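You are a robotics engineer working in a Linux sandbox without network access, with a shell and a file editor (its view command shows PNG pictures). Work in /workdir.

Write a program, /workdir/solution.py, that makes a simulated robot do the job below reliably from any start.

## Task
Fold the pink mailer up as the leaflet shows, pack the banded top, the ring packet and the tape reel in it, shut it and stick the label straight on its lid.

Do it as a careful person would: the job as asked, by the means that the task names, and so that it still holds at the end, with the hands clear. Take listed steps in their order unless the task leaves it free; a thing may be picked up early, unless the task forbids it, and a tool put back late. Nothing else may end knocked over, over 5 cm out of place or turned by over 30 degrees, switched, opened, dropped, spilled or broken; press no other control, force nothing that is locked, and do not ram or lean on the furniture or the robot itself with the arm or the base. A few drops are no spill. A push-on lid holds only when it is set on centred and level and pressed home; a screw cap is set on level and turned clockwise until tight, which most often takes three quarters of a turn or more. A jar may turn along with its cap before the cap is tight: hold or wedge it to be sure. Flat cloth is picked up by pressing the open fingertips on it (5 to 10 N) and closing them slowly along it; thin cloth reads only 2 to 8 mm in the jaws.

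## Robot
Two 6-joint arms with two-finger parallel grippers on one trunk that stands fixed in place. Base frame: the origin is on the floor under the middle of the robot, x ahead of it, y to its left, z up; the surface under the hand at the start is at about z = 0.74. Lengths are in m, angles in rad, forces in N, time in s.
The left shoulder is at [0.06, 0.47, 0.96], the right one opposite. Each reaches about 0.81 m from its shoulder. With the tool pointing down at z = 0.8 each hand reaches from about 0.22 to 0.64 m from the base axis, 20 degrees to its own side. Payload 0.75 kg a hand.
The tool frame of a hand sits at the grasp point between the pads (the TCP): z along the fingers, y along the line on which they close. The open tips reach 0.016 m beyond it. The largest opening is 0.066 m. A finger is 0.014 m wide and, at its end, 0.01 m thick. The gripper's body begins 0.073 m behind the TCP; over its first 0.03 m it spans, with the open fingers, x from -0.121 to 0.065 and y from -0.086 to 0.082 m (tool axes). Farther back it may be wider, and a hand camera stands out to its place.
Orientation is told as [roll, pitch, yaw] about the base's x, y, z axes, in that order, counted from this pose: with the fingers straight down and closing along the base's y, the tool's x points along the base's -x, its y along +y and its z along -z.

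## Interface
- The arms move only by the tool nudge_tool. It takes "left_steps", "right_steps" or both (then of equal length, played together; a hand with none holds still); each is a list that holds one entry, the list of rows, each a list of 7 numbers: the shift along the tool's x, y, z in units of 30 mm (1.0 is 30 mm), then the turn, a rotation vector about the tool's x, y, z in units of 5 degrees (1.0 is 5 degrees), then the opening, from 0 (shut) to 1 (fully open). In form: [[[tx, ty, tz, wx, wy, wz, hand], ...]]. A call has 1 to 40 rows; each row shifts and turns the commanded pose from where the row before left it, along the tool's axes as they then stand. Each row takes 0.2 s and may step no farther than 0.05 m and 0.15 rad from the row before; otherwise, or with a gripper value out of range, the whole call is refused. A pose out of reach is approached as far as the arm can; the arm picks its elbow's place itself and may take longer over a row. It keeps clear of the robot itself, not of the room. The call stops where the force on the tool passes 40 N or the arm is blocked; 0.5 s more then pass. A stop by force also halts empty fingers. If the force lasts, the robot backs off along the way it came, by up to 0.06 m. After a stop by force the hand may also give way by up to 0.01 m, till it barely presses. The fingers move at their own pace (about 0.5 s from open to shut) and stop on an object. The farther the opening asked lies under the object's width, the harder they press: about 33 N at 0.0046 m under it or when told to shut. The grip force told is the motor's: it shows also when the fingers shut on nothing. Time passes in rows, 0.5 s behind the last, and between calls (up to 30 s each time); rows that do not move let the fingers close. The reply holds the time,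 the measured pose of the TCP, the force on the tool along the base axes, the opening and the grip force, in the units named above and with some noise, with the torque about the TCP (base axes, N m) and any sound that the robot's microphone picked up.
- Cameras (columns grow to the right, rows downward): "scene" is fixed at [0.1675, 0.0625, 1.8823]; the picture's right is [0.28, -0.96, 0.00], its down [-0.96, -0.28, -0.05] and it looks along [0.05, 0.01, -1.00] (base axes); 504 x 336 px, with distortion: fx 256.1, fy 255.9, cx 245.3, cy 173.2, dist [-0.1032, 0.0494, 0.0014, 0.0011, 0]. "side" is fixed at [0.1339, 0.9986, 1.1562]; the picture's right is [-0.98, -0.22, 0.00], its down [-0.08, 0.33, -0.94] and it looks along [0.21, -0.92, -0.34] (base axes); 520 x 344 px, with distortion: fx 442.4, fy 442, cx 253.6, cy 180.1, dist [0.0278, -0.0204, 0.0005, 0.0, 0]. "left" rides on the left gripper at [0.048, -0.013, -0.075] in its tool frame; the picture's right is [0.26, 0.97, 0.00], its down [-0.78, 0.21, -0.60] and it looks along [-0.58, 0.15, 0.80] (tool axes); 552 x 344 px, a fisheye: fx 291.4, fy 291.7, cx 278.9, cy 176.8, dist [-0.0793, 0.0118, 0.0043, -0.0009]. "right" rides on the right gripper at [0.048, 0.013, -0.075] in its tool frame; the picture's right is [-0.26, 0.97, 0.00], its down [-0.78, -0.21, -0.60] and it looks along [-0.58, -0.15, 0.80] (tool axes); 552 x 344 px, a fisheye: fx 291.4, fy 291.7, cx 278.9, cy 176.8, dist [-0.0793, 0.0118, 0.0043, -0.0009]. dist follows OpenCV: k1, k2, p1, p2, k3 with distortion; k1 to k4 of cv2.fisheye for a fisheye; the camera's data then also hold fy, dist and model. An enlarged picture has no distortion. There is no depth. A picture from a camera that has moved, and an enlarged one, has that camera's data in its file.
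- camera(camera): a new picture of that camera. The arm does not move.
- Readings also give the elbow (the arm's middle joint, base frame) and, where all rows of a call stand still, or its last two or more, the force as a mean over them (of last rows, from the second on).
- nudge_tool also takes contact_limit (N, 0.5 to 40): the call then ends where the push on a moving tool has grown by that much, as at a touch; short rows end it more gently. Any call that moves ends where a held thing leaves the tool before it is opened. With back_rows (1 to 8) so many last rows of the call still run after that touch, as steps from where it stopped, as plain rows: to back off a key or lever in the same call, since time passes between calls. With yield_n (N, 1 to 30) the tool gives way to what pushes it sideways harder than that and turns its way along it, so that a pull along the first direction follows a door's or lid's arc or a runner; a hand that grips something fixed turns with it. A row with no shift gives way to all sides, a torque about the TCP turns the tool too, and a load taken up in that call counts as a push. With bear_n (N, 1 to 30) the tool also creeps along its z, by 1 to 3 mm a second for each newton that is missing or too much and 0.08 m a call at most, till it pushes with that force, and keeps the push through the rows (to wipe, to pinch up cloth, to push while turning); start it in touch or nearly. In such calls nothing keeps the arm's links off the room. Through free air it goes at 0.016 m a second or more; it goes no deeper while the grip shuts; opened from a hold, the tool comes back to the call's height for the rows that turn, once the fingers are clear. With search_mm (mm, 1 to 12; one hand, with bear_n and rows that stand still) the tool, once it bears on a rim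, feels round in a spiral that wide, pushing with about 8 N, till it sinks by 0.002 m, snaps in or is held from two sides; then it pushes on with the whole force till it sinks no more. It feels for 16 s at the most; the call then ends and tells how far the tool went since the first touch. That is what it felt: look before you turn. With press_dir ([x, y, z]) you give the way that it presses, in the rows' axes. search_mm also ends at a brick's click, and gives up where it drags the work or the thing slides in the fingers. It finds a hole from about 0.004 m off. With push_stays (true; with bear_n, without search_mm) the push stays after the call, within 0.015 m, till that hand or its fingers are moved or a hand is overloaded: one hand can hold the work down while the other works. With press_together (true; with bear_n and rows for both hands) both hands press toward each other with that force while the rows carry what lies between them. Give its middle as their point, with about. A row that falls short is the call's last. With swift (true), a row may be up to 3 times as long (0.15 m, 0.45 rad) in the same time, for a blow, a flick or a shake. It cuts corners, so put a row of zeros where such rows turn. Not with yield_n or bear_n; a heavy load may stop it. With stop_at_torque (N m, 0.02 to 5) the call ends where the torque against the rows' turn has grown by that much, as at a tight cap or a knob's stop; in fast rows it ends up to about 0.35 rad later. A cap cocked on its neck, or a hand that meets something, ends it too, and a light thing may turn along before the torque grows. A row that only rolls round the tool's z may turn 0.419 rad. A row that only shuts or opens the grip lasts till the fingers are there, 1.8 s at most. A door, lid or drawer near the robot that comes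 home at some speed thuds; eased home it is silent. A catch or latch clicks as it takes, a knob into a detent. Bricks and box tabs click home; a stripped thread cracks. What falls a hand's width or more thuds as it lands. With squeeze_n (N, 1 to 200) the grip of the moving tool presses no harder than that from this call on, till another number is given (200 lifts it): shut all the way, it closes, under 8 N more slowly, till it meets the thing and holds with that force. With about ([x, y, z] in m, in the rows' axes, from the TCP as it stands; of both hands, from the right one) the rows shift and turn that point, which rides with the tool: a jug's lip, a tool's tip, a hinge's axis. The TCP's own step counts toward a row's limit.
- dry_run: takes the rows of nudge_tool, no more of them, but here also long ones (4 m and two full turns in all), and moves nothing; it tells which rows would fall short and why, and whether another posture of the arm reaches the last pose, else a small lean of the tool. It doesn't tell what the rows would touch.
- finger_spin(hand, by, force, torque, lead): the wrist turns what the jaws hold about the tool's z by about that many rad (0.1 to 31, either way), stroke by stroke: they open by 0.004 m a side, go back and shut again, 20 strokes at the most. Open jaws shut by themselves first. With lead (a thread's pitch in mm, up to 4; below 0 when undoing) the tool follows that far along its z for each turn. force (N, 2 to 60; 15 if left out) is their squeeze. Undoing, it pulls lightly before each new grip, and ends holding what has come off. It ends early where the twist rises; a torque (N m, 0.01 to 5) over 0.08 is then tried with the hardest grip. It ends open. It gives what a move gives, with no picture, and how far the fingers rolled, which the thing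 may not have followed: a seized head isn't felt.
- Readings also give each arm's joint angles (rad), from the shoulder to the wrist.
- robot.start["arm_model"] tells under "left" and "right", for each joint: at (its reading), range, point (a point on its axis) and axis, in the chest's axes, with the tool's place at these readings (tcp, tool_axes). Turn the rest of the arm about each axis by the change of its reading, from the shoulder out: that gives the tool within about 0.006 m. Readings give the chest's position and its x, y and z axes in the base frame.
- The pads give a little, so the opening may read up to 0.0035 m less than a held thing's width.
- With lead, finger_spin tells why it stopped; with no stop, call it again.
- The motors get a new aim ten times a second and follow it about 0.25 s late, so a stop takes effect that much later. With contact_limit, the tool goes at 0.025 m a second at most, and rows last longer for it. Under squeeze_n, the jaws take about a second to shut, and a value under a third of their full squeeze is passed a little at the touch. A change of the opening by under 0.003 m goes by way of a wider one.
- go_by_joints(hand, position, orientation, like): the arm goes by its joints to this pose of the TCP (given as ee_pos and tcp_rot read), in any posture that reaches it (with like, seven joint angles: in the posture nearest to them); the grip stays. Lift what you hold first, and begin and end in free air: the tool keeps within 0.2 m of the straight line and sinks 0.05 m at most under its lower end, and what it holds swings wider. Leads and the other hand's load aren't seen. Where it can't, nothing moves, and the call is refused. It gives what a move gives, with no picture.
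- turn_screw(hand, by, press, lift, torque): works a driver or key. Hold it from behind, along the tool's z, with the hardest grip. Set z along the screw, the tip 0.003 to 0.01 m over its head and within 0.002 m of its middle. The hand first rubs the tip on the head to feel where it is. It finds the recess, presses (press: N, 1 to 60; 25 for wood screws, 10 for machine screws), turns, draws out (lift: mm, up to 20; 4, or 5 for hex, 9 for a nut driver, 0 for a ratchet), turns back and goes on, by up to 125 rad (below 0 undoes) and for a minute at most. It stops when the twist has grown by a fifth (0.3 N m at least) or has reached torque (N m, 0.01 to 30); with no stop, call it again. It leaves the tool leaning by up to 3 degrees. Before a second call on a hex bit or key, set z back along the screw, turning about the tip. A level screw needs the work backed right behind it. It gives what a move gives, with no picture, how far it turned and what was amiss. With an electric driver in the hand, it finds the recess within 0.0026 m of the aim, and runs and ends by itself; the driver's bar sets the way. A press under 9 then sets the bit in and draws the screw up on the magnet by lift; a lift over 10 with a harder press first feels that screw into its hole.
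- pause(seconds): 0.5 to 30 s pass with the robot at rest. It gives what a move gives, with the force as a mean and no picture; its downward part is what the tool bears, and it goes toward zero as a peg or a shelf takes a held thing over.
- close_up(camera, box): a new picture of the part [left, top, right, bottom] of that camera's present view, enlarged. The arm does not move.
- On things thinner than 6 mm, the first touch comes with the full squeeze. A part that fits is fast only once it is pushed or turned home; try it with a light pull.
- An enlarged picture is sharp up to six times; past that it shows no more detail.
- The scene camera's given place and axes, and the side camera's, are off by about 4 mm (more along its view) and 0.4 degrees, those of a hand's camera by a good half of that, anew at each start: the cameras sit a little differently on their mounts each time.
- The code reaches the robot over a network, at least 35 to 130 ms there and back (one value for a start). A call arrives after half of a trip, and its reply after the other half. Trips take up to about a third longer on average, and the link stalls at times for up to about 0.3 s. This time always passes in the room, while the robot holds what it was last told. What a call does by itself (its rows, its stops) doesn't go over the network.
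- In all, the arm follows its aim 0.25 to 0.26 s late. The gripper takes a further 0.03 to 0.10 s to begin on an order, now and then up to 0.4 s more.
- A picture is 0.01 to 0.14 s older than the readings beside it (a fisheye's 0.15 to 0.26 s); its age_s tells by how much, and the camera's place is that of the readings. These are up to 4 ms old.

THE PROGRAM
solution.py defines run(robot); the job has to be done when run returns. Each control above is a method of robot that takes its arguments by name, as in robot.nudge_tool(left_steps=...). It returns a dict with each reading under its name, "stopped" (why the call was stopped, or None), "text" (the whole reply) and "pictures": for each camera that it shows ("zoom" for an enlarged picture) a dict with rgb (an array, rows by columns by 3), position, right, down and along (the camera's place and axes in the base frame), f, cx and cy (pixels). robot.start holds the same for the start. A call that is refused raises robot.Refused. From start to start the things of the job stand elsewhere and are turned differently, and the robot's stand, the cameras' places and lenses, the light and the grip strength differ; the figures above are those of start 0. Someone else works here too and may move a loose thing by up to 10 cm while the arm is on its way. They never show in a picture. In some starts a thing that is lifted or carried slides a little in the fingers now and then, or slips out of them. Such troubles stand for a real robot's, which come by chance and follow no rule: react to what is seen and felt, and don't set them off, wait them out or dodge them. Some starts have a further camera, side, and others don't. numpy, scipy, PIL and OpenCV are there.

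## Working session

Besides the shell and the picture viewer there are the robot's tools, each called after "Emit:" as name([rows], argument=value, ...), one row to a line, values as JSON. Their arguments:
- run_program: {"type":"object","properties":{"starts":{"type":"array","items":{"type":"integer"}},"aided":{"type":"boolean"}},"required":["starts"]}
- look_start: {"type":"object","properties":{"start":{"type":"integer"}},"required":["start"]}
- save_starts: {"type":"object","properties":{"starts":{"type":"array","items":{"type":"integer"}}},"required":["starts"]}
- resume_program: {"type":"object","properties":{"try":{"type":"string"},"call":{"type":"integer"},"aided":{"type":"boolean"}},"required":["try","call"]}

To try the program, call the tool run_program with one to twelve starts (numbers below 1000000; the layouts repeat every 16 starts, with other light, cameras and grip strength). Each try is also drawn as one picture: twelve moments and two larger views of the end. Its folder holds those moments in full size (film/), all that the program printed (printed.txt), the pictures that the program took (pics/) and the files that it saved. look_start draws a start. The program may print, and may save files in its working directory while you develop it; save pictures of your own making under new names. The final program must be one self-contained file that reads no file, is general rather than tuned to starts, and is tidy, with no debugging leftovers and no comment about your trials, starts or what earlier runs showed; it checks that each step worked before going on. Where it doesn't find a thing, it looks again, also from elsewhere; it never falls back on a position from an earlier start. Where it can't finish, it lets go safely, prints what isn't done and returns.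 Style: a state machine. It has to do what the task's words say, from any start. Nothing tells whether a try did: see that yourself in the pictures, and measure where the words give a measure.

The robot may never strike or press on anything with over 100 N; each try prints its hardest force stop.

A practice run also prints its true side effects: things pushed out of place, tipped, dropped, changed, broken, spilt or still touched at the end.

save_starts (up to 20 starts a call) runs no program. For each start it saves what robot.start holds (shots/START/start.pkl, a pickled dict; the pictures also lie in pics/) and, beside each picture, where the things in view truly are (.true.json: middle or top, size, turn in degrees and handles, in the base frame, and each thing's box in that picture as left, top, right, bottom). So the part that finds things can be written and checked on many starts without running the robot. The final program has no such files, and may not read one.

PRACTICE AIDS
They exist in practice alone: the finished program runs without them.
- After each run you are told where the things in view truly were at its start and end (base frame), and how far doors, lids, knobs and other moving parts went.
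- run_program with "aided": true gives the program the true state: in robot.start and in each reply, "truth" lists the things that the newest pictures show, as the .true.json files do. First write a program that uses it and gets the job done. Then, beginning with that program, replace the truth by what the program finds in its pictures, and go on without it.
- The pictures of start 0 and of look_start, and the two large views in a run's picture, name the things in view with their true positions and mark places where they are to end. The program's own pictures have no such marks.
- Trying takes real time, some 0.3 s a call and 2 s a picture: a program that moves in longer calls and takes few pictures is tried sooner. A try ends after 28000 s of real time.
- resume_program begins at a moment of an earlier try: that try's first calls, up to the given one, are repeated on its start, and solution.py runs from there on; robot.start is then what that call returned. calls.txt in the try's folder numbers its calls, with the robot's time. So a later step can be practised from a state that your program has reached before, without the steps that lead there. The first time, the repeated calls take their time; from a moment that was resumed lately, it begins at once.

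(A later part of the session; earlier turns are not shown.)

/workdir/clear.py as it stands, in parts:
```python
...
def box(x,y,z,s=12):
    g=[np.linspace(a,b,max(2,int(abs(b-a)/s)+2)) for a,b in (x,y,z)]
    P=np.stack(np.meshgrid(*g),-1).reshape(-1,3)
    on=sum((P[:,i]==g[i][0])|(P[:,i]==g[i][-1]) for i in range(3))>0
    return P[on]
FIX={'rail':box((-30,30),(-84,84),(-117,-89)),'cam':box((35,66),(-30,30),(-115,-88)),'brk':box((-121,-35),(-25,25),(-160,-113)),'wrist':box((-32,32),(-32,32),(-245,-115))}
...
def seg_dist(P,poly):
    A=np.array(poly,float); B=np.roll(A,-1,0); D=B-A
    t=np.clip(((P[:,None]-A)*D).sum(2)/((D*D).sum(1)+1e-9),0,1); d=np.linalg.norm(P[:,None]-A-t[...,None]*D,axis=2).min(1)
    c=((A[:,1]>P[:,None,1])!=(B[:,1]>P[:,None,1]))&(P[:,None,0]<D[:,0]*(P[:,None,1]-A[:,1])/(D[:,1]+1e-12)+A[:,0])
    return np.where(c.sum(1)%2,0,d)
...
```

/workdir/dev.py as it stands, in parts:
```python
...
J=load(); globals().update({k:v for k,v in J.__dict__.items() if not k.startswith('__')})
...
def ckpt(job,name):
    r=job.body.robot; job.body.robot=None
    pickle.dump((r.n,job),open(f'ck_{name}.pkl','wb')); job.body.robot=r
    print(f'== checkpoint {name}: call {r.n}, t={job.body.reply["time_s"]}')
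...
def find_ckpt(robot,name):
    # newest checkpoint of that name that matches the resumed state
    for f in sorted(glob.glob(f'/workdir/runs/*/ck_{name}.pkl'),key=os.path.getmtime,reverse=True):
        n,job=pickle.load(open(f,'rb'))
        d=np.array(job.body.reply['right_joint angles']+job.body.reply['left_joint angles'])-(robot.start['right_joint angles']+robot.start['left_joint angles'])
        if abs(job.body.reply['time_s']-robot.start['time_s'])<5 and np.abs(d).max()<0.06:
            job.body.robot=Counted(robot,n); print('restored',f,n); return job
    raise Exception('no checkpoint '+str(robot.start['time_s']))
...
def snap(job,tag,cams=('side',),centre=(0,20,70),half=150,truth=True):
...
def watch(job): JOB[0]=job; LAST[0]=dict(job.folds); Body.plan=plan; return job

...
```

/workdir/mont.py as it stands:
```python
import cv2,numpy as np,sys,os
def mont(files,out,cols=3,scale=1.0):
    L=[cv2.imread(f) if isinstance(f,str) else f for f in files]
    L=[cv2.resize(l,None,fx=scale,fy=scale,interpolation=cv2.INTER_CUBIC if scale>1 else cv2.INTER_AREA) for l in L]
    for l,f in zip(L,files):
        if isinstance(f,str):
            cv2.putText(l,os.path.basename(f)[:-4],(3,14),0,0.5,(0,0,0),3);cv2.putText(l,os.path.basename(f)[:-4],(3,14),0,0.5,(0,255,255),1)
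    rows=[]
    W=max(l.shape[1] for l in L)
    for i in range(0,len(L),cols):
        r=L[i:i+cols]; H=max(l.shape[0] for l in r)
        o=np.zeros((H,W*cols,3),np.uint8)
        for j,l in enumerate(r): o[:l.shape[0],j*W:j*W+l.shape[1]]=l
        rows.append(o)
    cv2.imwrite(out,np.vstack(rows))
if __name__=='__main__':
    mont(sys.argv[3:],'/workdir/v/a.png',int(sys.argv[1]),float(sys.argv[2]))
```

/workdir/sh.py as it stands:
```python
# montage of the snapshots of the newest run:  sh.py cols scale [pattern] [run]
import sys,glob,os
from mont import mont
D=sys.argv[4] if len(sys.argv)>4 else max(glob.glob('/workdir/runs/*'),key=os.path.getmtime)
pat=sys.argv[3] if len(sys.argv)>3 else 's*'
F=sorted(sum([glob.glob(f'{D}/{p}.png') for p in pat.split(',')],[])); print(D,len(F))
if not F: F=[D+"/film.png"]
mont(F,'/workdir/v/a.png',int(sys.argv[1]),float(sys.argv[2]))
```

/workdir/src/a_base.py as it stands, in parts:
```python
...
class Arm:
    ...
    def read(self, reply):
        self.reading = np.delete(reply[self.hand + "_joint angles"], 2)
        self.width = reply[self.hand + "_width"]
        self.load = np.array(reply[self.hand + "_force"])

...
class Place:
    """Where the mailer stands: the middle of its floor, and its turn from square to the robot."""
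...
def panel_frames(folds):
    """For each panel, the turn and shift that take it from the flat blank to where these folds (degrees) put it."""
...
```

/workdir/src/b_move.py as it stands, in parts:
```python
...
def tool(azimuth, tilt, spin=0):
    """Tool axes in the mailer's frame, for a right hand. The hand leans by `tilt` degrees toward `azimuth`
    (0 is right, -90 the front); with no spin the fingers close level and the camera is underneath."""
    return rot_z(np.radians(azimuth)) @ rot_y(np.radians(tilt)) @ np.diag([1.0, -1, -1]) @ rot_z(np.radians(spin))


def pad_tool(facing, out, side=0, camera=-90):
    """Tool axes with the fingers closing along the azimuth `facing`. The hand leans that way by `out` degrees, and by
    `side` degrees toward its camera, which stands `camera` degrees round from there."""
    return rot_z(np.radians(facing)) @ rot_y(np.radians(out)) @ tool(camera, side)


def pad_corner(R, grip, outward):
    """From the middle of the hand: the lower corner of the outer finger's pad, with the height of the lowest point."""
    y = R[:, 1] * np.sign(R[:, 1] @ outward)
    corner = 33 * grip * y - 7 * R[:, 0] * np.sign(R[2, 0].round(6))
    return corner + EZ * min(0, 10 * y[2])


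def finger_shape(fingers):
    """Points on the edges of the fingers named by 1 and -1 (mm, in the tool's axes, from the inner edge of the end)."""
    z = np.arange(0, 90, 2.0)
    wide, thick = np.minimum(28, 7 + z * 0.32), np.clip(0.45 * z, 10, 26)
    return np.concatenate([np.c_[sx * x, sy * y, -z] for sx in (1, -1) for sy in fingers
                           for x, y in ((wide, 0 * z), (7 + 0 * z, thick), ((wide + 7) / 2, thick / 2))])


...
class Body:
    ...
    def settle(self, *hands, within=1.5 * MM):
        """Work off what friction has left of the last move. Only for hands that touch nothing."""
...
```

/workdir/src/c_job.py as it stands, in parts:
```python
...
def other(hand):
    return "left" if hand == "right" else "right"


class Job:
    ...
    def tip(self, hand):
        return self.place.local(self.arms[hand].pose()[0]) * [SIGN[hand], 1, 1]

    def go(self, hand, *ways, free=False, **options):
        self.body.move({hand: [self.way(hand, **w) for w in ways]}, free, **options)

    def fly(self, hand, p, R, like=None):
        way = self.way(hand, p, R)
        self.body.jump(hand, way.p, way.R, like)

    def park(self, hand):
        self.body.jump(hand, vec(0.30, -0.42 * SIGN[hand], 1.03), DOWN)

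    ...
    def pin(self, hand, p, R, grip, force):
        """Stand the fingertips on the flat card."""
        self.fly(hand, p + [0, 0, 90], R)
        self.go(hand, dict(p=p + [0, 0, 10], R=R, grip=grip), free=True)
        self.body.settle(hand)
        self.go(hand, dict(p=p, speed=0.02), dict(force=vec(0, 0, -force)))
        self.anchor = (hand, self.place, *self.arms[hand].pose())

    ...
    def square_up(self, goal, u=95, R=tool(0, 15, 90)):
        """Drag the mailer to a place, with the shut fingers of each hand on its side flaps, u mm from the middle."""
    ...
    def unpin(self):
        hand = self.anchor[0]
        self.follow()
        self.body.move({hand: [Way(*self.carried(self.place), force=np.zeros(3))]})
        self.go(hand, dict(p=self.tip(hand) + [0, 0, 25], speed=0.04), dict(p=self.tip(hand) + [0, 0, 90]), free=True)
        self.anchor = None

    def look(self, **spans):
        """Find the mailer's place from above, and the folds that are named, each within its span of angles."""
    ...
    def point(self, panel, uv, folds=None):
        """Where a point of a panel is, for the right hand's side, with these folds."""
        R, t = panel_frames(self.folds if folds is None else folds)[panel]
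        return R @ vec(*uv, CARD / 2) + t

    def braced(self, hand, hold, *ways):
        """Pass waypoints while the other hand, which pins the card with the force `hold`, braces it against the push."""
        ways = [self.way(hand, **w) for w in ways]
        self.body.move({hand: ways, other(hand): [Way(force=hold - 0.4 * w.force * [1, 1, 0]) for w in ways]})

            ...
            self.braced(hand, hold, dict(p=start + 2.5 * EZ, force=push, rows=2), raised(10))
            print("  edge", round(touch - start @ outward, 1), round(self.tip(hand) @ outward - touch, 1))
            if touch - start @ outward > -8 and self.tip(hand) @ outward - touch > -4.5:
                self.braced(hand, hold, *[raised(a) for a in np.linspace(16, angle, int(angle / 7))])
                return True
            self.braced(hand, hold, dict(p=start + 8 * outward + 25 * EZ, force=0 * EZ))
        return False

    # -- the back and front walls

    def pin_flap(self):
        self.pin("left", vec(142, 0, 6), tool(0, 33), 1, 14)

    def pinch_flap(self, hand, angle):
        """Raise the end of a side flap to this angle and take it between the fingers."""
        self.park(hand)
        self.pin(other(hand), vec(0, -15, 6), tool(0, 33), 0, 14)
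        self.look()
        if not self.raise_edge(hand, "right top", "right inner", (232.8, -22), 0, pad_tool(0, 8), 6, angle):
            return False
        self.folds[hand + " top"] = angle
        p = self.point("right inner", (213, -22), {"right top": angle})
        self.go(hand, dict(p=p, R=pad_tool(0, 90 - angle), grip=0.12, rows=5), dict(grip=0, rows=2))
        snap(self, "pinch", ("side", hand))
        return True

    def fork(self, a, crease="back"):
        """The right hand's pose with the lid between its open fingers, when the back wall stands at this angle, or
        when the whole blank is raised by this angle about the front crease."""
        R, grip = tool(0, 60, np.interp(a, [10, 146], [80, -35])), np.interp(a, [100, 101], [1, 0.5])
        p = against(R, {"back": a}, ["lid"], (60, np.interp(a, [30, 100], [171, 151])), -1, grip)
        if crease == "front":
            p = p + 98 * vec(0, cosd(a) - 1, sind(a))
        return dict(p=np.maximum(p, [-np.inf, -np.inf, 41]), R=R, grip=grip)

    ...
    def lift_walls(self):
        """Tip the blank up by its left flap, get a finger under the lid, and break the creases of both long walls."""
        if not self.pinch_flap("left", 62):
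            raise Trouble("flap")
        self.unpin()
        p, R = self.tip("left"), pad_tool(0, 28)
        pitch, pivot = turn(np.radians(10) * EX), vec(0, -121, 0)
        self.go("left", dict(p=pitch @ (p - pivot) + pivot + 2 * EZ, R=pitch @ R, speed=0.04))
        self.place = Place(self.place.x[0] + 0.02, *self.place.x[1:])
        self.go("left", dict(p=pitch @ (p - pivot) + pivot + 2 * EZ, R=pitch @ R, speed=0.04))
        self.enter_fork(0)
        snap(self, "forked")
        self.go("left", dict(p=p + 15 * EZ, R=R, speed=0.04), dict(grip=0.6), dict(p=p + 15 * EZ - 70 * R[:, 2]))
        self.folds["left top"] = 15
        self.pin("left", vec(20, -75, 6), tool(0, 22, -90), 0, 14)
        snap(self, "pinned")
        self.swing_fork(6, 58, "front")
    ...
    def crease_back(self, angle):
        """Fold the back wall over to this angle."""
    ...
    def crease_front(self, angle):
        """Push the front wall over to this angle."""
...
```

Emit:
resume_program(try="021_start5", call=52, aided=true)

```text
start 5: the program crashed; ended at 136 s after 45 calls; force stops 1, the hardest at 40 N; side effects: order box right inner is still touched; picture: runs/045_start5/film.png
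truly, at the start (base frame, m): pink mailer middle [0.334, 0.048, 0.741], turned -101.0 degrees; banded top middle [0.447, 0.372, 0.757], turned -83.0 degrees; pink mailer inside top [0.338, 0.047, 0.743], turned -101.0 degrees; ring packet middle [0.372, 0.389, 0.757], turned -95.0 degrees; tape reel middle [0.304, 0.341, 0.757], turned -87.0 degrees; label middle [0.325, -0.325, 0.815], turned -90.0 degrees; small green board middle [0.378, 0.369, 0.744], turned -87.0 degrees; pink mailer left inner wall middle [0.373, 0.243, 0.741], turned to 0.0 degrees (shut 90.0, open 0.0); pink mailer left wall top middle [0.365, 0.205, 0.741], turned to 0.0 degrees (shut 90.0, open 0.0); pink mailer right outer wall middle [0.31, -0.07, 0.741], turned to -0.0 degrees (shut 90.0, open 0.0); pink mailer right front ear middle [0.232, -0.035, 0.741], turned to -0.0 degrees (shut 90.0, open 0.0); pink mailer right wall top middle [0.302, -0.109, 0.741], turned to 0.0 degrees (shut 90.0, open 0.0); pink mailer front wall middle [0.25, 0.065, 0.741], turned to -0.0 degrees (shut 90.0, open 0.0); pink mailer left outer wall middle [0.357, 0.166, 0.741], turned to -0.0 degrees (shut 90.0, open 0.0); pink mailer right back ear middle [0.396, -0.068, 0.741], turned to 0.0 degrees (shut 90.0, open 0.0); pink mailer right inner wall middle [0.295, -0.147, 0.741], turned to 0.0 degrees (shut 90.0, open 0.0)
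truly, at the end (base frame, m): pink mailer middle [0.301, 0.026, 0.741], turned -92.0 degrees; banded top middle [0.447, 0.372, 0.757], turned -83.0 degrees; pink mailer inside top [0.305, 0.026, 0.743], turned -92.0 degrees; ring packet middle [0.372, 0.389, 0.757], turned -95.0 degrees; tape reel middle [0.304, 0.341, 0.757], turned -87.0 degrees; label middle [0.325, -0.325, 0.815], turned -90.0 degrees; pink mailer right inner wall middle [0.293, -0.173, 0.742], turned to -0.0 degrees (shut 90.0, open 0.0); pink mailer right wall top middle [0.295, -0.134, 0.742], turned to -0.0 degrees (shut 90.0, open 0.0); pink mailer front wall middle [0.216, 0.029, 0.742], turned to 0.1 degrees (shut 90.0, open 0.0); pink mailer right outer wall middle [0.296, -0.094, 0.742], turned to 0.4 degrees (shut 90.0, open 0.0); pink mailer back wall middle [0.387, 0.022, 0.742], turned to 0.0 degrees (shut 90.0, open 0.0); pink mailer left outer wall middle [0.306, 0.146, 0.742], turned to 0.1 degrees (shut 90.0, open 0.0); pink mailer left front ear middle [0.221, 0.13, 0.742], turned to 0.1 degrees (shut 90.0, open 0.0); pink mailer right front ear middle [0.213, -0.072, 0.742], turned to 0.0 degrees (shut 90.0, open 0.0); pink mailer left back ear middle [0.389, 0.124, 0.742], turned to 0.1 degrees (shut 90.0, open 0.0); pink mailer right back ear middle [0.381, -0.079, 0.742], turned to 0.0 degrees (shut 90.0, open 0.0)
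truly, parts that move: pink mailer left inner wall turns from 90 (shut) to 0 (open) degrees: 0 at the start, 0 to 0 on the way, 0 at the end; pink mailer left wall top turns from 90 (shut) to 0 (open) degrees: 0 at the start, 0 to 0.1 on the way, 0.1 at the end; pink mailer right outer wall turns from 90 (shut) to 0 (open) degrees: -0 at the start, -0 to 0.4 on the way, 0.4 at the end; pink mailer right front ear turns from 90 (shut) to 0 (open) degrees: -0 at the start, -0 to -0 on the way, 0 at the end; pink mailer right wall top turns from 90 (shut) to 0 (open) degrees: 0 at the start, 0 to 0.1 on the way, -0 at the end; pink mailer front wall turns from 90 (shut) to 0 (open) degrees: -0 at the start, -0 to 0.1 on the way, 0.1 at the end; pink mailer left outer wall turns from 90 (shut) to 0 (open) degrees: -0 at the start, -0 to 0.1 on the way, 0.1 at the end; pink mailer right back ear turns from 90 (shut) to 0 (open) degrees: 0 at the start, 0 to 0 on the way, 0 at the end
restored /workdir/runs/021_start5/ck_square.pkl 52
  look [ 2.4  0.1 -0.8] 312 {}
r wing (9.2 -0.3 w0.6) (-31.9 14.4 w0.4) up 0.7
r wing (8.6 -0.5 w-0.5) (-19.0 12.9 w0.2) up 0.7
r wing (7.1 0.1 w0.0) (-1.7 15.5 w0.7) up 1.7
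r wing (6.7 -0.1 w-0.2) (-26.9 14.8 w0.1) up 0.7
  [97] STOP stopped in row 17 (left hand): the force on the tool passed its limit at 40 N (the readings are from after the stop); the commanded pose is now the measured one
Traceback (most recent call last):
  File "solution.py", line 25, in run
    trials('right','right inner wall',(232.8,-22),0,pad_tool(0,5,0),0.8,7,4,10)
    ~~~~~~^^^^^^^^^^^^^^^^^^^^^^^^^^^^^^^^^^^^^^^^^^^^^^^^^^^^^^^^^^^^^^^^^^^^^
  File "solution.py", line 18, in trials
    job.braced(h,hold,dict(p=start-2*out,force=push-2*EZ,rows=3),dict(p=start-2*out+7*EZ,force=push,rows=16),dict(p=start+lift*EZ-0.4*out,force=push)); s+=t()
    ~~~~~~~~~~^^^^^^^^^^^^^^^^^^^^^^^^^^^^^^^^^^^^^^^^^^^^^^^^^^^^^^^^^^^^^^^^^^^^^^^^^^^^^^^^^^^^^^^^^^^^^^^^^^^^^^^^^^^^^^^^^^^^^^^^^^^^^^^^^^^^^^^^
  File "/workdir/src/c_job.py", line 181, in braced
    self.body.move({hand: ways, other(hand): [Way(force=hold - 0.4 * w.force * [1, 1, 0]) for w in ways]})
    ~~~~~~~~~~~~~~^^^^^^^^^^^^^^^^^^^^^^^^^^^^^^^^^^^^^^^^^^^^^^^^^^^^^^^^^^^^^^^^^^^^^^^^^^^^^^^^^^^^^^^^
  File "/workdir/src/b_move.py", line 130, in move
    raise Stopped(reply["stopped"])
job.Stopped: stopped in row 17 (left hand): the force on the tool passed its limit at 40 N (the readings are from after the stop); the commanded pose is now the measured one
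```

```bash
cd /workdir; sed -i "/trials('right','right lid wing'/d; s/job.braced(h,hold,/job.go(h,/g" solution.py; tail -3 runs/045_start5/log.txt
```

```text
95 nudge_tool t=131.2 l p[289  32 757] F[-4  3 21] w0.4 r p[ 276 -186  769] F[0 1 3] w52.6
96 nudge_tool t=132.5 l p[289  32 757] F[-2  1 18] w0.4 r p[ 276 -187  759] F[ 0  1 16] w53.1
97 nudge_tool t=136.4 l p[289  31 758] F[ 2 -1  0] w0.4 r p[ 276 -180  761] F[0 2 0] w52.9
```

Emit:
resume_program(try="021_start5", call=52, aided=true)

```text
start 5: the program ran to its end; ended at 200 s after 86 calls; force stops 0; side effects: order box is still touched; picture: runs/046_start5/film.png
truly, at the start (base frame, m): pink mailer middle [0.334, 0.048, 0.741], turned -101.0 degrees; banded top middle [0.447, 0.372, 0.757], turned -83.0 degrees; pink mailer inside top [0.338, 0.047, 0.743], turned -101.0 degrees; ring packet middle [0.372, 0.389, 0.757], turned -95.0 degrees; tape reel middle [0.304, 0.341, 0.757], turned -87.0 degrees; label middle [0.325, -0.325, 0.815], turned -90.0 degrees; small green board middle [0.378, 0.369, 0.744], turned -87.0 degrees; pink mailer left inner wall middle [0.373, 0.243, 0.741], turned to 0.0 degrees (shut 90.0, open 0.0); pink mailer left wall top middle [0.365, 0.205, 0.741], turned to 0.0 degrees (shut 90.0, open 0.0); pink mailer right outer wall middle [0.31, -0.07, 0.741], turned to -0.0 degrees (shut 90.0, open 0.0); pink mailer right front ear middle [0.232, -0.035, 0.741], turned to -0.0 degrees (shut 90.0, open 0.0); pink mailer right wall top middle [0.302, -0.109, 0.741], turned to 0.0 degrees (shut 90.0, open 0.0); pink mailer front wall middle [0.25, 0.065, 0.741], turned to -0.0 degrees (shut 90.0, open 0.0); pink mailer left outer wall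 middle [0.357, 0.166, 0.741], turned to -0.0 degrees (shut 90.0, open 0.0); pink mailer right back ear middle [0.396, -0.068, 0.741], turned to 0.0 degrees (shut 90.0, open 0.0); pink mailer right inner wall middle [0.295, -0.147, 0.741], turned to 0.0 degrees (shut 90.0, open 0.0)
truly, at the end (base frame, m): pink mailer middle [0.303, 0.027, 0.741], turned -91.0 degrees; banded top middle [0.447, 0.372, 0.757], turned -83.0 degrees; pink mailer inside top [0.307, 0.027, 0.743], turned -91.0 degrees; ring packet middle [0.372, 0.389, 0.757], turned -95.0 degrees; tape reel middle [0.304, 0.341, 0.757], turned -87.0 degrees; label middle [0.325, -0.325, 0.815], turned -90.0 degrees; pink mailer front wall middle [0.218, 0.029, 0.742], turned to 0.1 degrees (shut 90.0, open 0.0); pink mailer back wall middle [0.388, 0.024, 0.741], turned to -0.0 degrees (shut 90.0, open 0.0); pink mailer right outer wall middle [0.3, -0.093, 0.742], turned to 0.0 degrees (shut 90.0, open 0.0); pink mailer left inner wall middle [0.308, 0.225, 0.743], turned to 1.0 degrees (shut 90.0, open 0.0); pink mailer right front ear middle [0.216, -0.073, 0.742], turned to 0.0 degrees (shut 90.0, open 0.0); pink mailer left wall top middle [0.307, 0.186, 0.742], turned to 0.8 degrees (shut 90.0, open 0.0); pink mailer left outer wall middle [0.306, 0.147, 0.742], turned to 0.1 degrees (shut 90.0, open 0.0); pink mailer left front ear middle [0.221, 0.13, 0.742], turned to 0.1 degrees (shut 90.0, open 0.0); pink mailer right back ear middle [0.384, -0.077, 0.742], turned to 0.0 degrees (shut 90.0, open 0.0); pink mailer left back ear middle [0.389, 0.126, 0.742], turned to 0.1 degrees (shut 90.0, open 0.0)
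truly, parts that move: pink mailer left inner wall turns from 90 (shut) to 0 (open) degrees: 0 at the start, 0 to 4.2 on the way, 1 at the end; pink mailer left wall top turns from 90 (shut) to 0 (open) degrees: 0 at the start, 0 to 4.4 on the way, 0.8 at the end; pink mailer right outer wall turns from 90 (shut) to 0 (open) degrees: -0 at the start, -0 to 2.1 on the way, 0 at the end; pink mailer right front ear turns from 90 (shut) to 0 (open) degrees: -0 at the start, -0 to -0 on the way, 0 at the end; pink mailer right wall top turns from 90 (shut) to 0 (open) degrees: 0 at the start, 0 to 3 on the way, 1 at the end; pink mailer front wall turns from 90 (shut) to 0 (open) degrees: -0 at the start, -0 to 0.1 on the way, 0.1 at the end; pink mailer left outer wall turns from 90 (shut) to 0 (open) degrees: -0 at the start, -0 to 1.6 on the way, 0.1 at the end; pink mailer right back ear turns from 90 (shut) to 0 (open) degrees: 0 at the start, 0 to 0 on the way, 0 at the end
restored /workdir/runs/021_start5/ck_square.pkl 52
  look [ 2.1  0.4 -0.8] 310 {}
r wall (8.7 -0.1 w0.3) (-6.2 10.0 w-0.1) up 1.7
r wall (9.2 0.5 w0.0) (-2.0 8.7 w0.7) up 6.7
r wall (5.1 0.5 w0.3) (-1.4 7.4 w1.1) up 6.7
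r wall (10.5 -0.2 w0.4) (-1.1 8.9 w0.9) up 7.7
  look [ 1.7 -0.9 -0.2] 303 {}
l wall (7.4 0.7 w0.1) (0.4 8.3 w1.3) up 4.7
l wall (5.3 0.6 w0.5) (-0.1 8.5 w1.9) up 5.7
l wall (8.1 0.6 w0.1) (0.6 7.6 w2.0) up 5.7
l wall (6.8 0.6 w0.7) (0.4 8.6 w1.3) up 5.7
l wall (6.9 0.5 w0.0) (-0.2 9.1 w1.6) up 6.7
l wall (4.5 0.6 w0.6) (0.6 6.9 w1.6) up 4.7
l wall (8.8 0.2 w0.1) (0.3 8.5 w1.5) up 6.7
```

```bash
cd /workdir; python - <<'E'
s=open('src/c_job.py').read()
a=s.index('    def braced('); b=s.index('    # -- the back and front walls')
s=s[:a]+'''    def raise_flap(self, hand, angle, v=-22, grip=0.8):
        """Lay the outer finger's pad against the end of a side flap, lift it by friction and, once it is steep, take
        it deeper between the fingers. The other hand pins the card."""
        arm, edge, R, push = self.arms[hand], (232.8, v), pad_tool(0, 8), -7 * EX
        start = vec(*edge, -1) - pad_corner(R, grip, EX)

        def raised(a):
            shift = self.point("right inner", edge, {"right top": a}) - self.point("right inner", edge, {})
            return dict(p=start + shift + R[:, 2] * np.interp(a, [42, 62], [0, 18]), speed=0.06,
                        force=panel_frames({"right top": a})["right inner"][0] @ push * np.interp(a, [20, 40, 55], [1, 0.6, 0]))

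        self.fly(hand, start + 90 * EZ, R)
        for _ in range(5):
            self.go(hand, dict(p=start + [8, 0, 10], R=R, grip=grip), free=True)
            self.body.settle(hand)
            unloaded = arm.width
            self.go(hand, dict(p=start + 8 * EX, speed=0.02), dict(force=-2 * EZ),
                    dict(p=start - 2 * EX, force=push - 2 * EZ, rows=3), dict(p=start + [-2, 0, 7], force=push, rows=10),
                    raised(12))
            print("  edge", round((self.tip(hand) - raised(12)["p"])[0], 1), round((arm.width - unloaded) / MM, 1))
            if (self.tip(hand) - raised(12)["p"])[0] > -6 and arm.width - unloaded > 0.5 * MM:
                self.go(hand, *[raised(a) for a in np.linspace(18, angle, int(angle / 7))])
                return True
            self.go(hand, dict(p=start + [12, 0, 28], force=0 * EZ))
        return False

'''+s[b:]
a=s.index('    def pinch_flap('); b=s.index('    def fork(')
s=s[:a]+'''    def pinch_flap(self, hand, angle):
        """Raise the end of a side flap to this angle and take it between the fingers."""
        self.park(hand)
        self.pin(other(hand), vec(0, -15, 6), tool(0, 33), 0, 14)
        for _ in range(3):
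            self.look()
            if self.raise_flap(hand, angle):
                p = self.point("right inner", (213, -22), {"right top": angle})
                self.go(hand, dict(p=p, R=pad_tool(0, 90 - angle), grip=0.12, rows=5), dict(grip=0, rows=3))
                if self.arms[hand].width > 1.2 * MM:
                    self.folds[hand + " top"] = angle
                    return True
                self.go(hand, dict(grip=0.8), dict(p=p + [30, 0, 50]))
            self.park(hand)
        return False

'''+s[b:]
s=s.replace('self.place.x[0] + 0.02,','self.place.x[0] + 0.03,')
open('src/c_job.py','w').write(s)
E
cat > solution.py <<'E'
import sys; sys.path.insert(0,'/workdir')
from dev import *
def run(robot):
    job=watch(find_ckpt(robot,'square'))
    job.lift_walls()
    job.pin_flap(); job.look(back=(10,55))
    job.crease_back(150)
    job.unpin(); job.park('left'); job.park('right')
    job.look(back=(60,100),front=(0,45))
    ckpt(job,'back')
    job.square_up(Place(0.415,job.place.x[1],0),200,tool(0,8,180))
    job.park('right'); job.pin_flap(); job.look(front=(0,45))
    job.crease_front(150)
    job.unpin(); job.park('left'); job.park('right')
    job.look(back=(60,100),front=(50,100))
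    snap(job,'end')
    ckpt(job,'walls')
E
```

```text
(no output)
```

Emit:
resume_program(try="021_start5", call=52, aided=true)

```text
start 5: the program crashed; ended at 101 s after 16 calls; force stops 1, the hardest at 40 N; side effects: none; picture: runs/047_start5/film.png
truly, at the start (base frame, m): pink mailer middle [0.334, 0.048, 0.741], turned -101.0 degrees; banded top middle [0.447, 0.372, 0.757], turned -83.0 degrees; pink mailer inside top [0.338, 0.047, 0.743], turned -101.0 degrees; ring packet middle [0.372, 0.389, 0.757], turned -95.0 degrees; tape reel middle [0.304, 0.341, 0.757], turned -87.0 degrees; label middle [0.325, -0.325, 0.815], turned -90.0 degrees; small green board middle [0.378, 0.369, 0.744], turned -87.0 degrees; pink mailer left inner wall middle [0.373, 0.243, 0.741], turned to 0.0 degrees (shut 90.0, open 0.0); pink mailer left wall top middle [0.365, 0.205, 0.741], turned to 0.0 degrees (shut 90.0, open 0.0); pink mailer right outer wall middle [0.31, -0.07, 0.741], turned to -0.0 degrees (shut 90.0, open 0.0); pink mailer right front ear middle [0.232, -0.035, 0.741], turned to -0.0 degrees (shut 90.0, open 0.0); pink mailer right wall top middle [0.302, -0.109, 0.741], turned to 0.0 degrees (shut 90.0, open 0.0); pink mailer front wall middle [0.25, 0.065, 0.741], turned to -0.0 degrees (shut 90.0, open 0.0); pink mailer left outer wall middle [0.357, 0.166, 0.741], turned to -0.0 degrees (shut 90.0, open 0.0); pink mailer right back ear middle [0.396, -0.068, 0.741], turned to 0.0 degrees (shut 90.0, open 0.0); pink mailer right inner wall middle [0.295, -0.147, 0.741], turned to 0.0 degrees (shut 90.0, open 0.0)
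truly, at the end (base frame, m): pink mailer middle [0.304, 0.016, 0.742], turned -91.0 degrees; banded top middle [0.447, 0.372, 0.757], turned -83.0 degrees; pink mailer inside top [0.308, 0.015, 0.743], turned -91.0 degrees; ring packet middle [0.372, 0.389, 0.757], turned -95.0 degrees; tape reel middle [0.304, 0.341, 0.757], turned -87.0 degrees; label middle [0.325, -0.325, 0.815], turned -90.0 degrees; pink mailer left inner wall middle [0.308, 0.212, 0.754], turned to 18.2 degrees (shut 90.0, open 0.0); pink mailer front wall middle [0.219, 0.017, 0.742], turned to 0.4 degrees (shut 90.0, open 0.0); pink mailer left wall top middle [0.307, 0.175, 0.742], turned to 1.6 degrees (shut 90.0, open 0.0); pink mailer back wall middle [0.389, 0.014, 0.742], turned to 0.0 degrees (shut 90.0, open 0.0); pink mailer left outer wall middle [0.306, 0.136, 0.742], turned to 0.0 degrees (shut 90.0, open 0.0); pink mailer right outer wall middle [0.301, -0.104, 0.742], turned to 0.1 degrees (shut 90.0, open 0.0); pink mailer right front ear middle [0.217, -0.084, 0.742], turned to 0.7 degrees (shut 90.0, open 0.0); pink mailer left front ear middle [0.222, 0.119, 0.742], turned to 0.3 degrees (shut 90.0, open 0.0); pink mailer right back ear middle [0.385, -0.088, 0.742], turned to 0.7 degrees (shut 90.0, open 0.0); pink mailer left back ear middle [0.39, 0.115, 0.742], turned to 0.2 degrees (shut 90.0, open 0.0)
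truly, parts that move: pink mailer left inner wall turns from 90 (shut) to 0 (open) degrees: 0 at the start, 0 to 42.9 on the way, 18.2 at the end; pink mailer left wall top turns from 90 (shut) to 0 (open) degrees: 0 at the start, 0 to 5.8 on the way, 1.6 at the end; pink mailer right outer wall turns from 90 (shut) to 0 (open) degrees: -0 at the start, -0 to 0.1 on the way, 0.1 at the end; pink mailer right front ear turns from 90 (shut) to 0 (open) degrees: -0 at the start, -0 to 0.7 on the way, 0.7 at the end; pink mailer right wall top turns from 90 (shut) to 0 (open) degrees: 0 at the start, 0 to 0.1 on the way, 0.1 at the end; pink mailer front wall turns from 90 (shut) to 0 (open) degrees: -0 at the start, -0 to 0.4 on the way, 0.4 at the end; pink mailer left outer wall turns from 90 (shut) to 0 (open) degrees: -0 at the start, -0.1 to -0 on the way, 0 at the end; pink mailer right back ear turns from 90 (shut) to 0 (open) degrees: 0 at the start, 0 to 0.7 on the way, 0.7 at the end
restored /workdir/runs/021_start5/ck_square.pkl 52
  look [ 2.   1.5 -0.8] 301 {}
  edge -6.8 0.0
  edge 0.3 1.8
  [68] STOP stopped in row 2 (right hand): the force on the tool passed its limit at 40 N (the readings are from after the stop); the commanded pose is now the measured one
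Traceback (most recent call last):
  File "solution.py", line 5, in run
    job.lift_walls()
    ~~~~~~~~~~~~~~^^
  File "/workdir/src/c_job.py", line 250, in lift_walls
    if not self.pinch_flap("left", 62):
           ~~~~~~~~~~~~~~~^^^^^^^^^^^^
  File "/workdir/src/c_job.py", line 217, in pinch_flap
    self.go(hand, dict(p=p, R=pad_tool(0, 90 - angle), grip=0.12, rows=5), dict(grip=0, rows=3))
    ~~~~~~~^^^^^^^^^^^^^^^^^^^^^^^^^^^^^^^^^^^^^^^^^^^^^^^^^^^^^^^^^^^^^^^^^^^^^^^^^^^^^^^^^^^^^
  File "/workdir/src/c_job.py", line 30, in go
    self.body.move({hand: [self.way(hand, **w) for w in ways]}, free, **options)
    ~~~~~~~~~~~~~~^^^^^^^^^^^^^^^^^^^^^^^^^^^^^^^^^^^^^^^^^^^^^^^^^^^^^^^^^^^^^^
  File "/workdir/src/b_move.py", line 130, in move
    raise Stopped(reply["stopped"])
job.Stopped: stopped in row 2 (right hand): the force on the tool passed its limit at 40 N (the readings are from after the stop); the commanded pose is now the measured one
```

```bash
cd /workdir; python sh.py 4 0.62 's0[6789]*side,s1*side'
```

```text
/workdir/runs/047_start5 0
```

View /workdir/v/a.png

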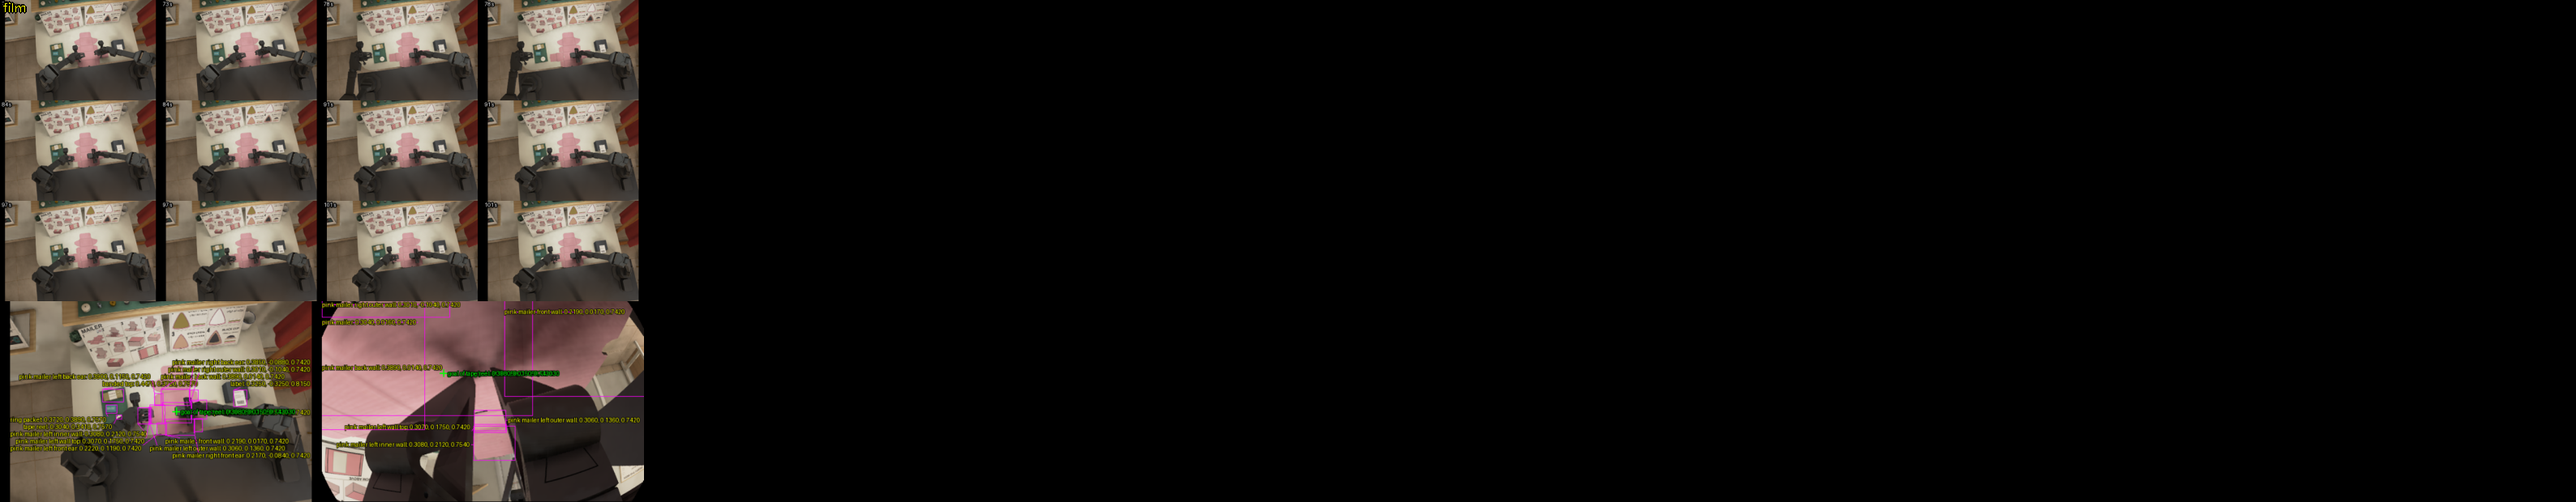

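```bash
cd /workdir; cat runs/047_start5/log.txt | tail -12; cat runs/047_start5/calls.txt | tail -4 | cut -c1-400; grep -h "STOP" runs/*/printed.txt | cut -c1-110 | sort | uniq -c
```

```text
56 nudge_tool t=80.4 l p[ 292  428 1044] F[ 5 -1  1] w0.4 r p[282  19 760] F[-3 -4 17] w0.0
58 go_by_joints t=82.3 l p[288 243 853] F[ 0 -1  4] w0.4 r p[282  19 760] F[-3 -3 17] w0.0
59 nudge_tool t=84.1 l p[283 249 770] F[ 1 -1  3] w52.6 r p[282  19 760] F[-2 -3 18] w0.0
60 nudge_tool t=84.9 l p[282 251 767] F[-2  1  2] w52.6 r p[282  19 760] F[-2 -3 17] w0.0
61 nudge_tool t=85.8 l p[282 252 767] F[ 3 -3 -4] w52.6 r p[282  19 760] F[-2 -3 18] w0.0
62 nudge_tool t=86.5 l p[283 251 768] F[ 0  0 -4] w52.6 r p[282  19 760] F[-2 -3 17] w0.0
63 nudge_tool t=90.7 l p[281 235 775] F[-1  2 -5] w52.6 r p[282  19 760] F[-2 -2 17] w0.0
64 nudge_tool t=91.7 l p[284 255 785] F[ 4 -4 -6] w52.6 r p[282  19 760] F[-1 -2 17] w0.0
65 nudge_tool t=92.7 l p[283 251 768] F[-3  3  3] w52.6 r p[282  19 760] F[-2 -3 18] w0.0
66 nudge_tool t=96.9 l p[284 242 773] F[ 1  6 -4] w54.4 r p[282  19 760] F[-2 -3 18] w0.0
67 nudge_tool t=99.6 l p[288 224 806] F[-10  26  16] w56.1 r p[283  18 760] F[-2 -6 21] w0.0
68 nudge_tool t=100.5 l p[289 225 807] F[-4  4  1] w34.3 r p[285  16 761] F[-1 -1  1] w0.0
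65 92.7 s nudge_tool
66 96.9 s nudge_tool
67 99.6 s nudge_tool
68 100.5 s nudge_tool
      1   [118] STOP stopped in row 4 (right hand): the held thing left the tool; the commanded pose is now the measur
      1   [119] STOP stopped in row 8 (right hand): the force on the tool passed its limit at 40 N (the readings are f
      1   [154] STOP stopped in row 7 (left hand): the force on the tool passed its limit at 40 N (the readings are fr
      1   [48] STOP stopped in row 18 (right hand): the arm was blocked (arm near the robot's body); the commanded pos
      1   [67] STOP stopped in row 4 (left hand): the force on the tool passed its limit at 40 N (the readings are fro
      1   [68] STOP stopped in row 2 (right hand): the force on the tool passed its limit at 40 N (the readings are fr
      1   [85] STOP stopped in row 6 (left hand): the force on the tool passed its limit at 40 N (the readings are fro
      1   [97] STOP stopped in row 17 (left hand): the force on the tool passed its limit at 40 N (the readings are fr
```

```bash
cd /workdir; cat > opt.py <<'E'
# dev only: clearance of one hand in the mailer frame (right hand), for choosing orientations
import sys; sys.path.insert(0,'/workdir')
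from dev import *
from clear import FIX,seg_dist,box
FIXF={'rail':box((-30,30),(-84,84),(-117,-89),9),'cam':box((35,66),(-30,30),(-115,-88),9),'brk':box((-121,-35),(-25,25),(-160,-113),10),'wrist':box((-32,32),(-32,32),(-245,-115),14)}
def hand_pts(grip,z0=20):
    g=grip*33; F=[]
    for z in np.arange(z0,89,4):
        w=min(28,7+21*z/66); t=min(26,max(10,0.45*z))
        F+=[(x,s*(g+y),-z) for s in(-1,1) for x,y in ((-w,0),(w,0),(-7,t),(7,t),(-(w+7)/2,t/2),((w+7)/2,t/2))]
    return dict(FIXF,fing=np.array(F))
def gaps(p,R,grip,folds,skip=(),z0=20,names=None):
    out={}; fr=panel_frames(folds)
    for k,P in hand_pts(grip,z0).items():
        L=P@R.T+p; out[k,'table']=L[:,2].min()-3
        for n,(Rn,t) in fr.items():
            if (k,n) in skip or (names and n not in names): continue
            X=(L-t)@Rn; near=np.abs(X[:,2]-1.35)<25
            if near.any(): out[k,n]=np.hypot(seg_dist(X[near,:2],PANELS[n][3]),np.maximum(0,np.abs(X[near,2]-1.35)-5)).min()+min(0,0)
    return out
def worst(g,n=3): return ' '.join('%s-%s=%.0f'%(*k,v) for k,v in sorted(g.items(),key=lambda x:x[1])[:n])
E
cat > t3.py <<'E'
from opt import *
import itertools
def tip_at(wall,a,lean=82):
    s=1 if wall=='back' else -1
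    R,t=panel_frames({wall:lean,'right %s ear'%wall:a})['right %s ear'%wall]
    p=R@vec(80+np.interp(a,[0,90,155],[36,32,32]),s*61,-10)+t
    p[2]=13; return p
N=['front','back','lid','tuck','right wing','right front ear','right back ear']
for wall,otherfold in (('back',0),('front',80)):
  o='right %s ear'%('front' if wall=='back' else 'back'); me='right %s ear'%wall
  for a in (0,45,90,125,155):
    p=tip_at(wall,a); res=[]
    for az,tilt,cam in itertools.product(range(-80,41,15),(22,30,38,46),range(-30,121,25)):
        R=tool(az,tilt,az-cam); c=99; G={}
        for lean in (78,88):
            g=gaps(p,R,0,{'back':lean,'front':lean,me:a,o:otherfold},skip=[('fing',me)]+([('fing',o)] if otherfold else []),names=N)
            for k,v in g.items(): G[k]=min(G.get(k,99),v)
            if min(G.values())<4: break
        G.pop(('fing','table'))
        if min(G.values())<4: continue
        Rn,t=panel_frames({wall:82,me:a})[me]; P=J.finger_shape([1,-1])@R.T+p; X=(P-t)@Rn
        ov=seg_dist(X[:,:2],PANELS[me][3])==0
        h=P[ov][np.argmax(X[ov,2])][2] if ov.any() else 99
        res.append((min(min(G.values()),16)-0.5*max(0,h-22),az,tilt,cam,round(h),worst(G,1)))
    res.sort(reverse=True); print(wall,a,np.round(p),len(res))
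    for r in res[:7]: print('    %.0f'%r[0],r[1:])
E
time python t3.py
```

```text
back 0 [116.  62.  13.] 22
    14 (-5, 46, -30, 18, 'brk-right wing=14')
    14 (40, 46, 70, 14, 'brk-right wing=14')
    12 (10, 46, 20, 17, 'brk-right wing=12')
    12 (10, 46, -5, 10, 'brk-right wing=12')
    12 (25, 46, 45, 15, 'brk-right wing=12')
    11 (10, 46, 45, 13, 'rail-right wing=11')
    10 (25, 46, 20, 19, 'brk-right wing=10')
back 45 [112.  35.  13.] 23
    16 (-20, 46, -5, 16, 'cam-table=20')
    13 (-20, 46, -30, 19, 'brk-right wing=13')
    13 (-20, 38, -5, 16, 'brk-right wing=13')
    12 (-35, 46, -30, 17, 'rail-right front ear=12')
    12 (-35, 46, -5, 14, 'rail-right front ear=12')
    10 (-5, 46, -5, 18, 'brk-right wing=10')
    10 (-5, 46, -30, 21, 'brk-right wing=10')
back 90 [91. 19. 13.] 13
    11 (-35, 46, 95, 15, 'cam-right wing=11')
    10 (-35, 38, -30, 17, 'brk-lid=10')
    8 (-20, 46, -5, 16, 'rail-right wing=8')
    8 (-35, 46, 70, 19, 'rail-table=8')
    8 (-5, 46, -5, 18, 'brk-right wing=8')
    8 (-35, 46, -30, 17, 'rail-right front ear=8')
    6 (-20, 46, -30, 19, 'brk-right wing=6')
back 125 [71. 18. 13.] 1
    4 (-20, 46, 70, 20, 'rail-right wing=4')
back 155 [56. 27. 13.] 0
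front 0 [116. -62.  13.] 229
    16 (-5, 46, 20, 16, 'cam-table=19')
    16 (-5, 46, -30, 21, 'cam-table=19')
    16 (-5, 38, 20, 18, 'cam-table=35')
    16 (-20, 46, 20, 14, 'rail-table=16')
    16 (-20, 46, -5, 20, 'cam-table=20')
    16 (-20, 46, -30, 17, 'cam-table=21')
    16 (-20, 38, 120, 12, 'brk-table=32')
front 45 [112. -35.  13.] 184
    16 (10, 46, -5, 16, 'cam-table=20')
    16 (10, 38, 120, 20, 'cam-right wing=19')
    16 (10, 38, -5, 16, 'rail-right wing=23')
    16 (-5, 46, 20, 21, 'cam-table=19')
    16 (-5, 46, -5, 18, 'cam-table=24')
    16 (-5, 46, -30, 15, 'cam-table=19')
    16 (-5, 38, 120, 21, 'rail-table=27')
front 90 [ 91. -19.  13.] 90
    16 (10, 46, -5, 20, 'brk-right wing=16')
    16 (-5, 46, -5, 18, 'rail-right wing=17')
    16 (-5, 38, 70, 20, 'rail-right wing=17')
    16 (-20, 46, 20, 21, 'rail-right wing=16')
    16 (-20, 46, -30, 19, 'cam-table=21')
    16 (-20, 38, 120, 20, 'fing-front=21')
    16 (-20, 38, 95, 20, 'fing-front=20')
front 125 [ 71. -18.  13.] 19
    10 (-5, 46, 120, 16, 'cam-right wing=10')
    9 (-20, 46, 20, 12, 'fing-front=9')
    8 (-5, 46, 95, 19, 'cam-right wing=8')
    8 (-20, 46, 95, 17, 'rail-table=8')
    8 (-5, 46, 70, 21, 'rail-table=8')
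    7 (-20, 46, -30, 19, 'fing-front=7')
    7 (-20, 46, 120, 14, 'fing-front=7')
front 155 [ 56. -27.  13.] 0
real	0m14.043s
user	0m13.790s
sys	0m0.133s
```

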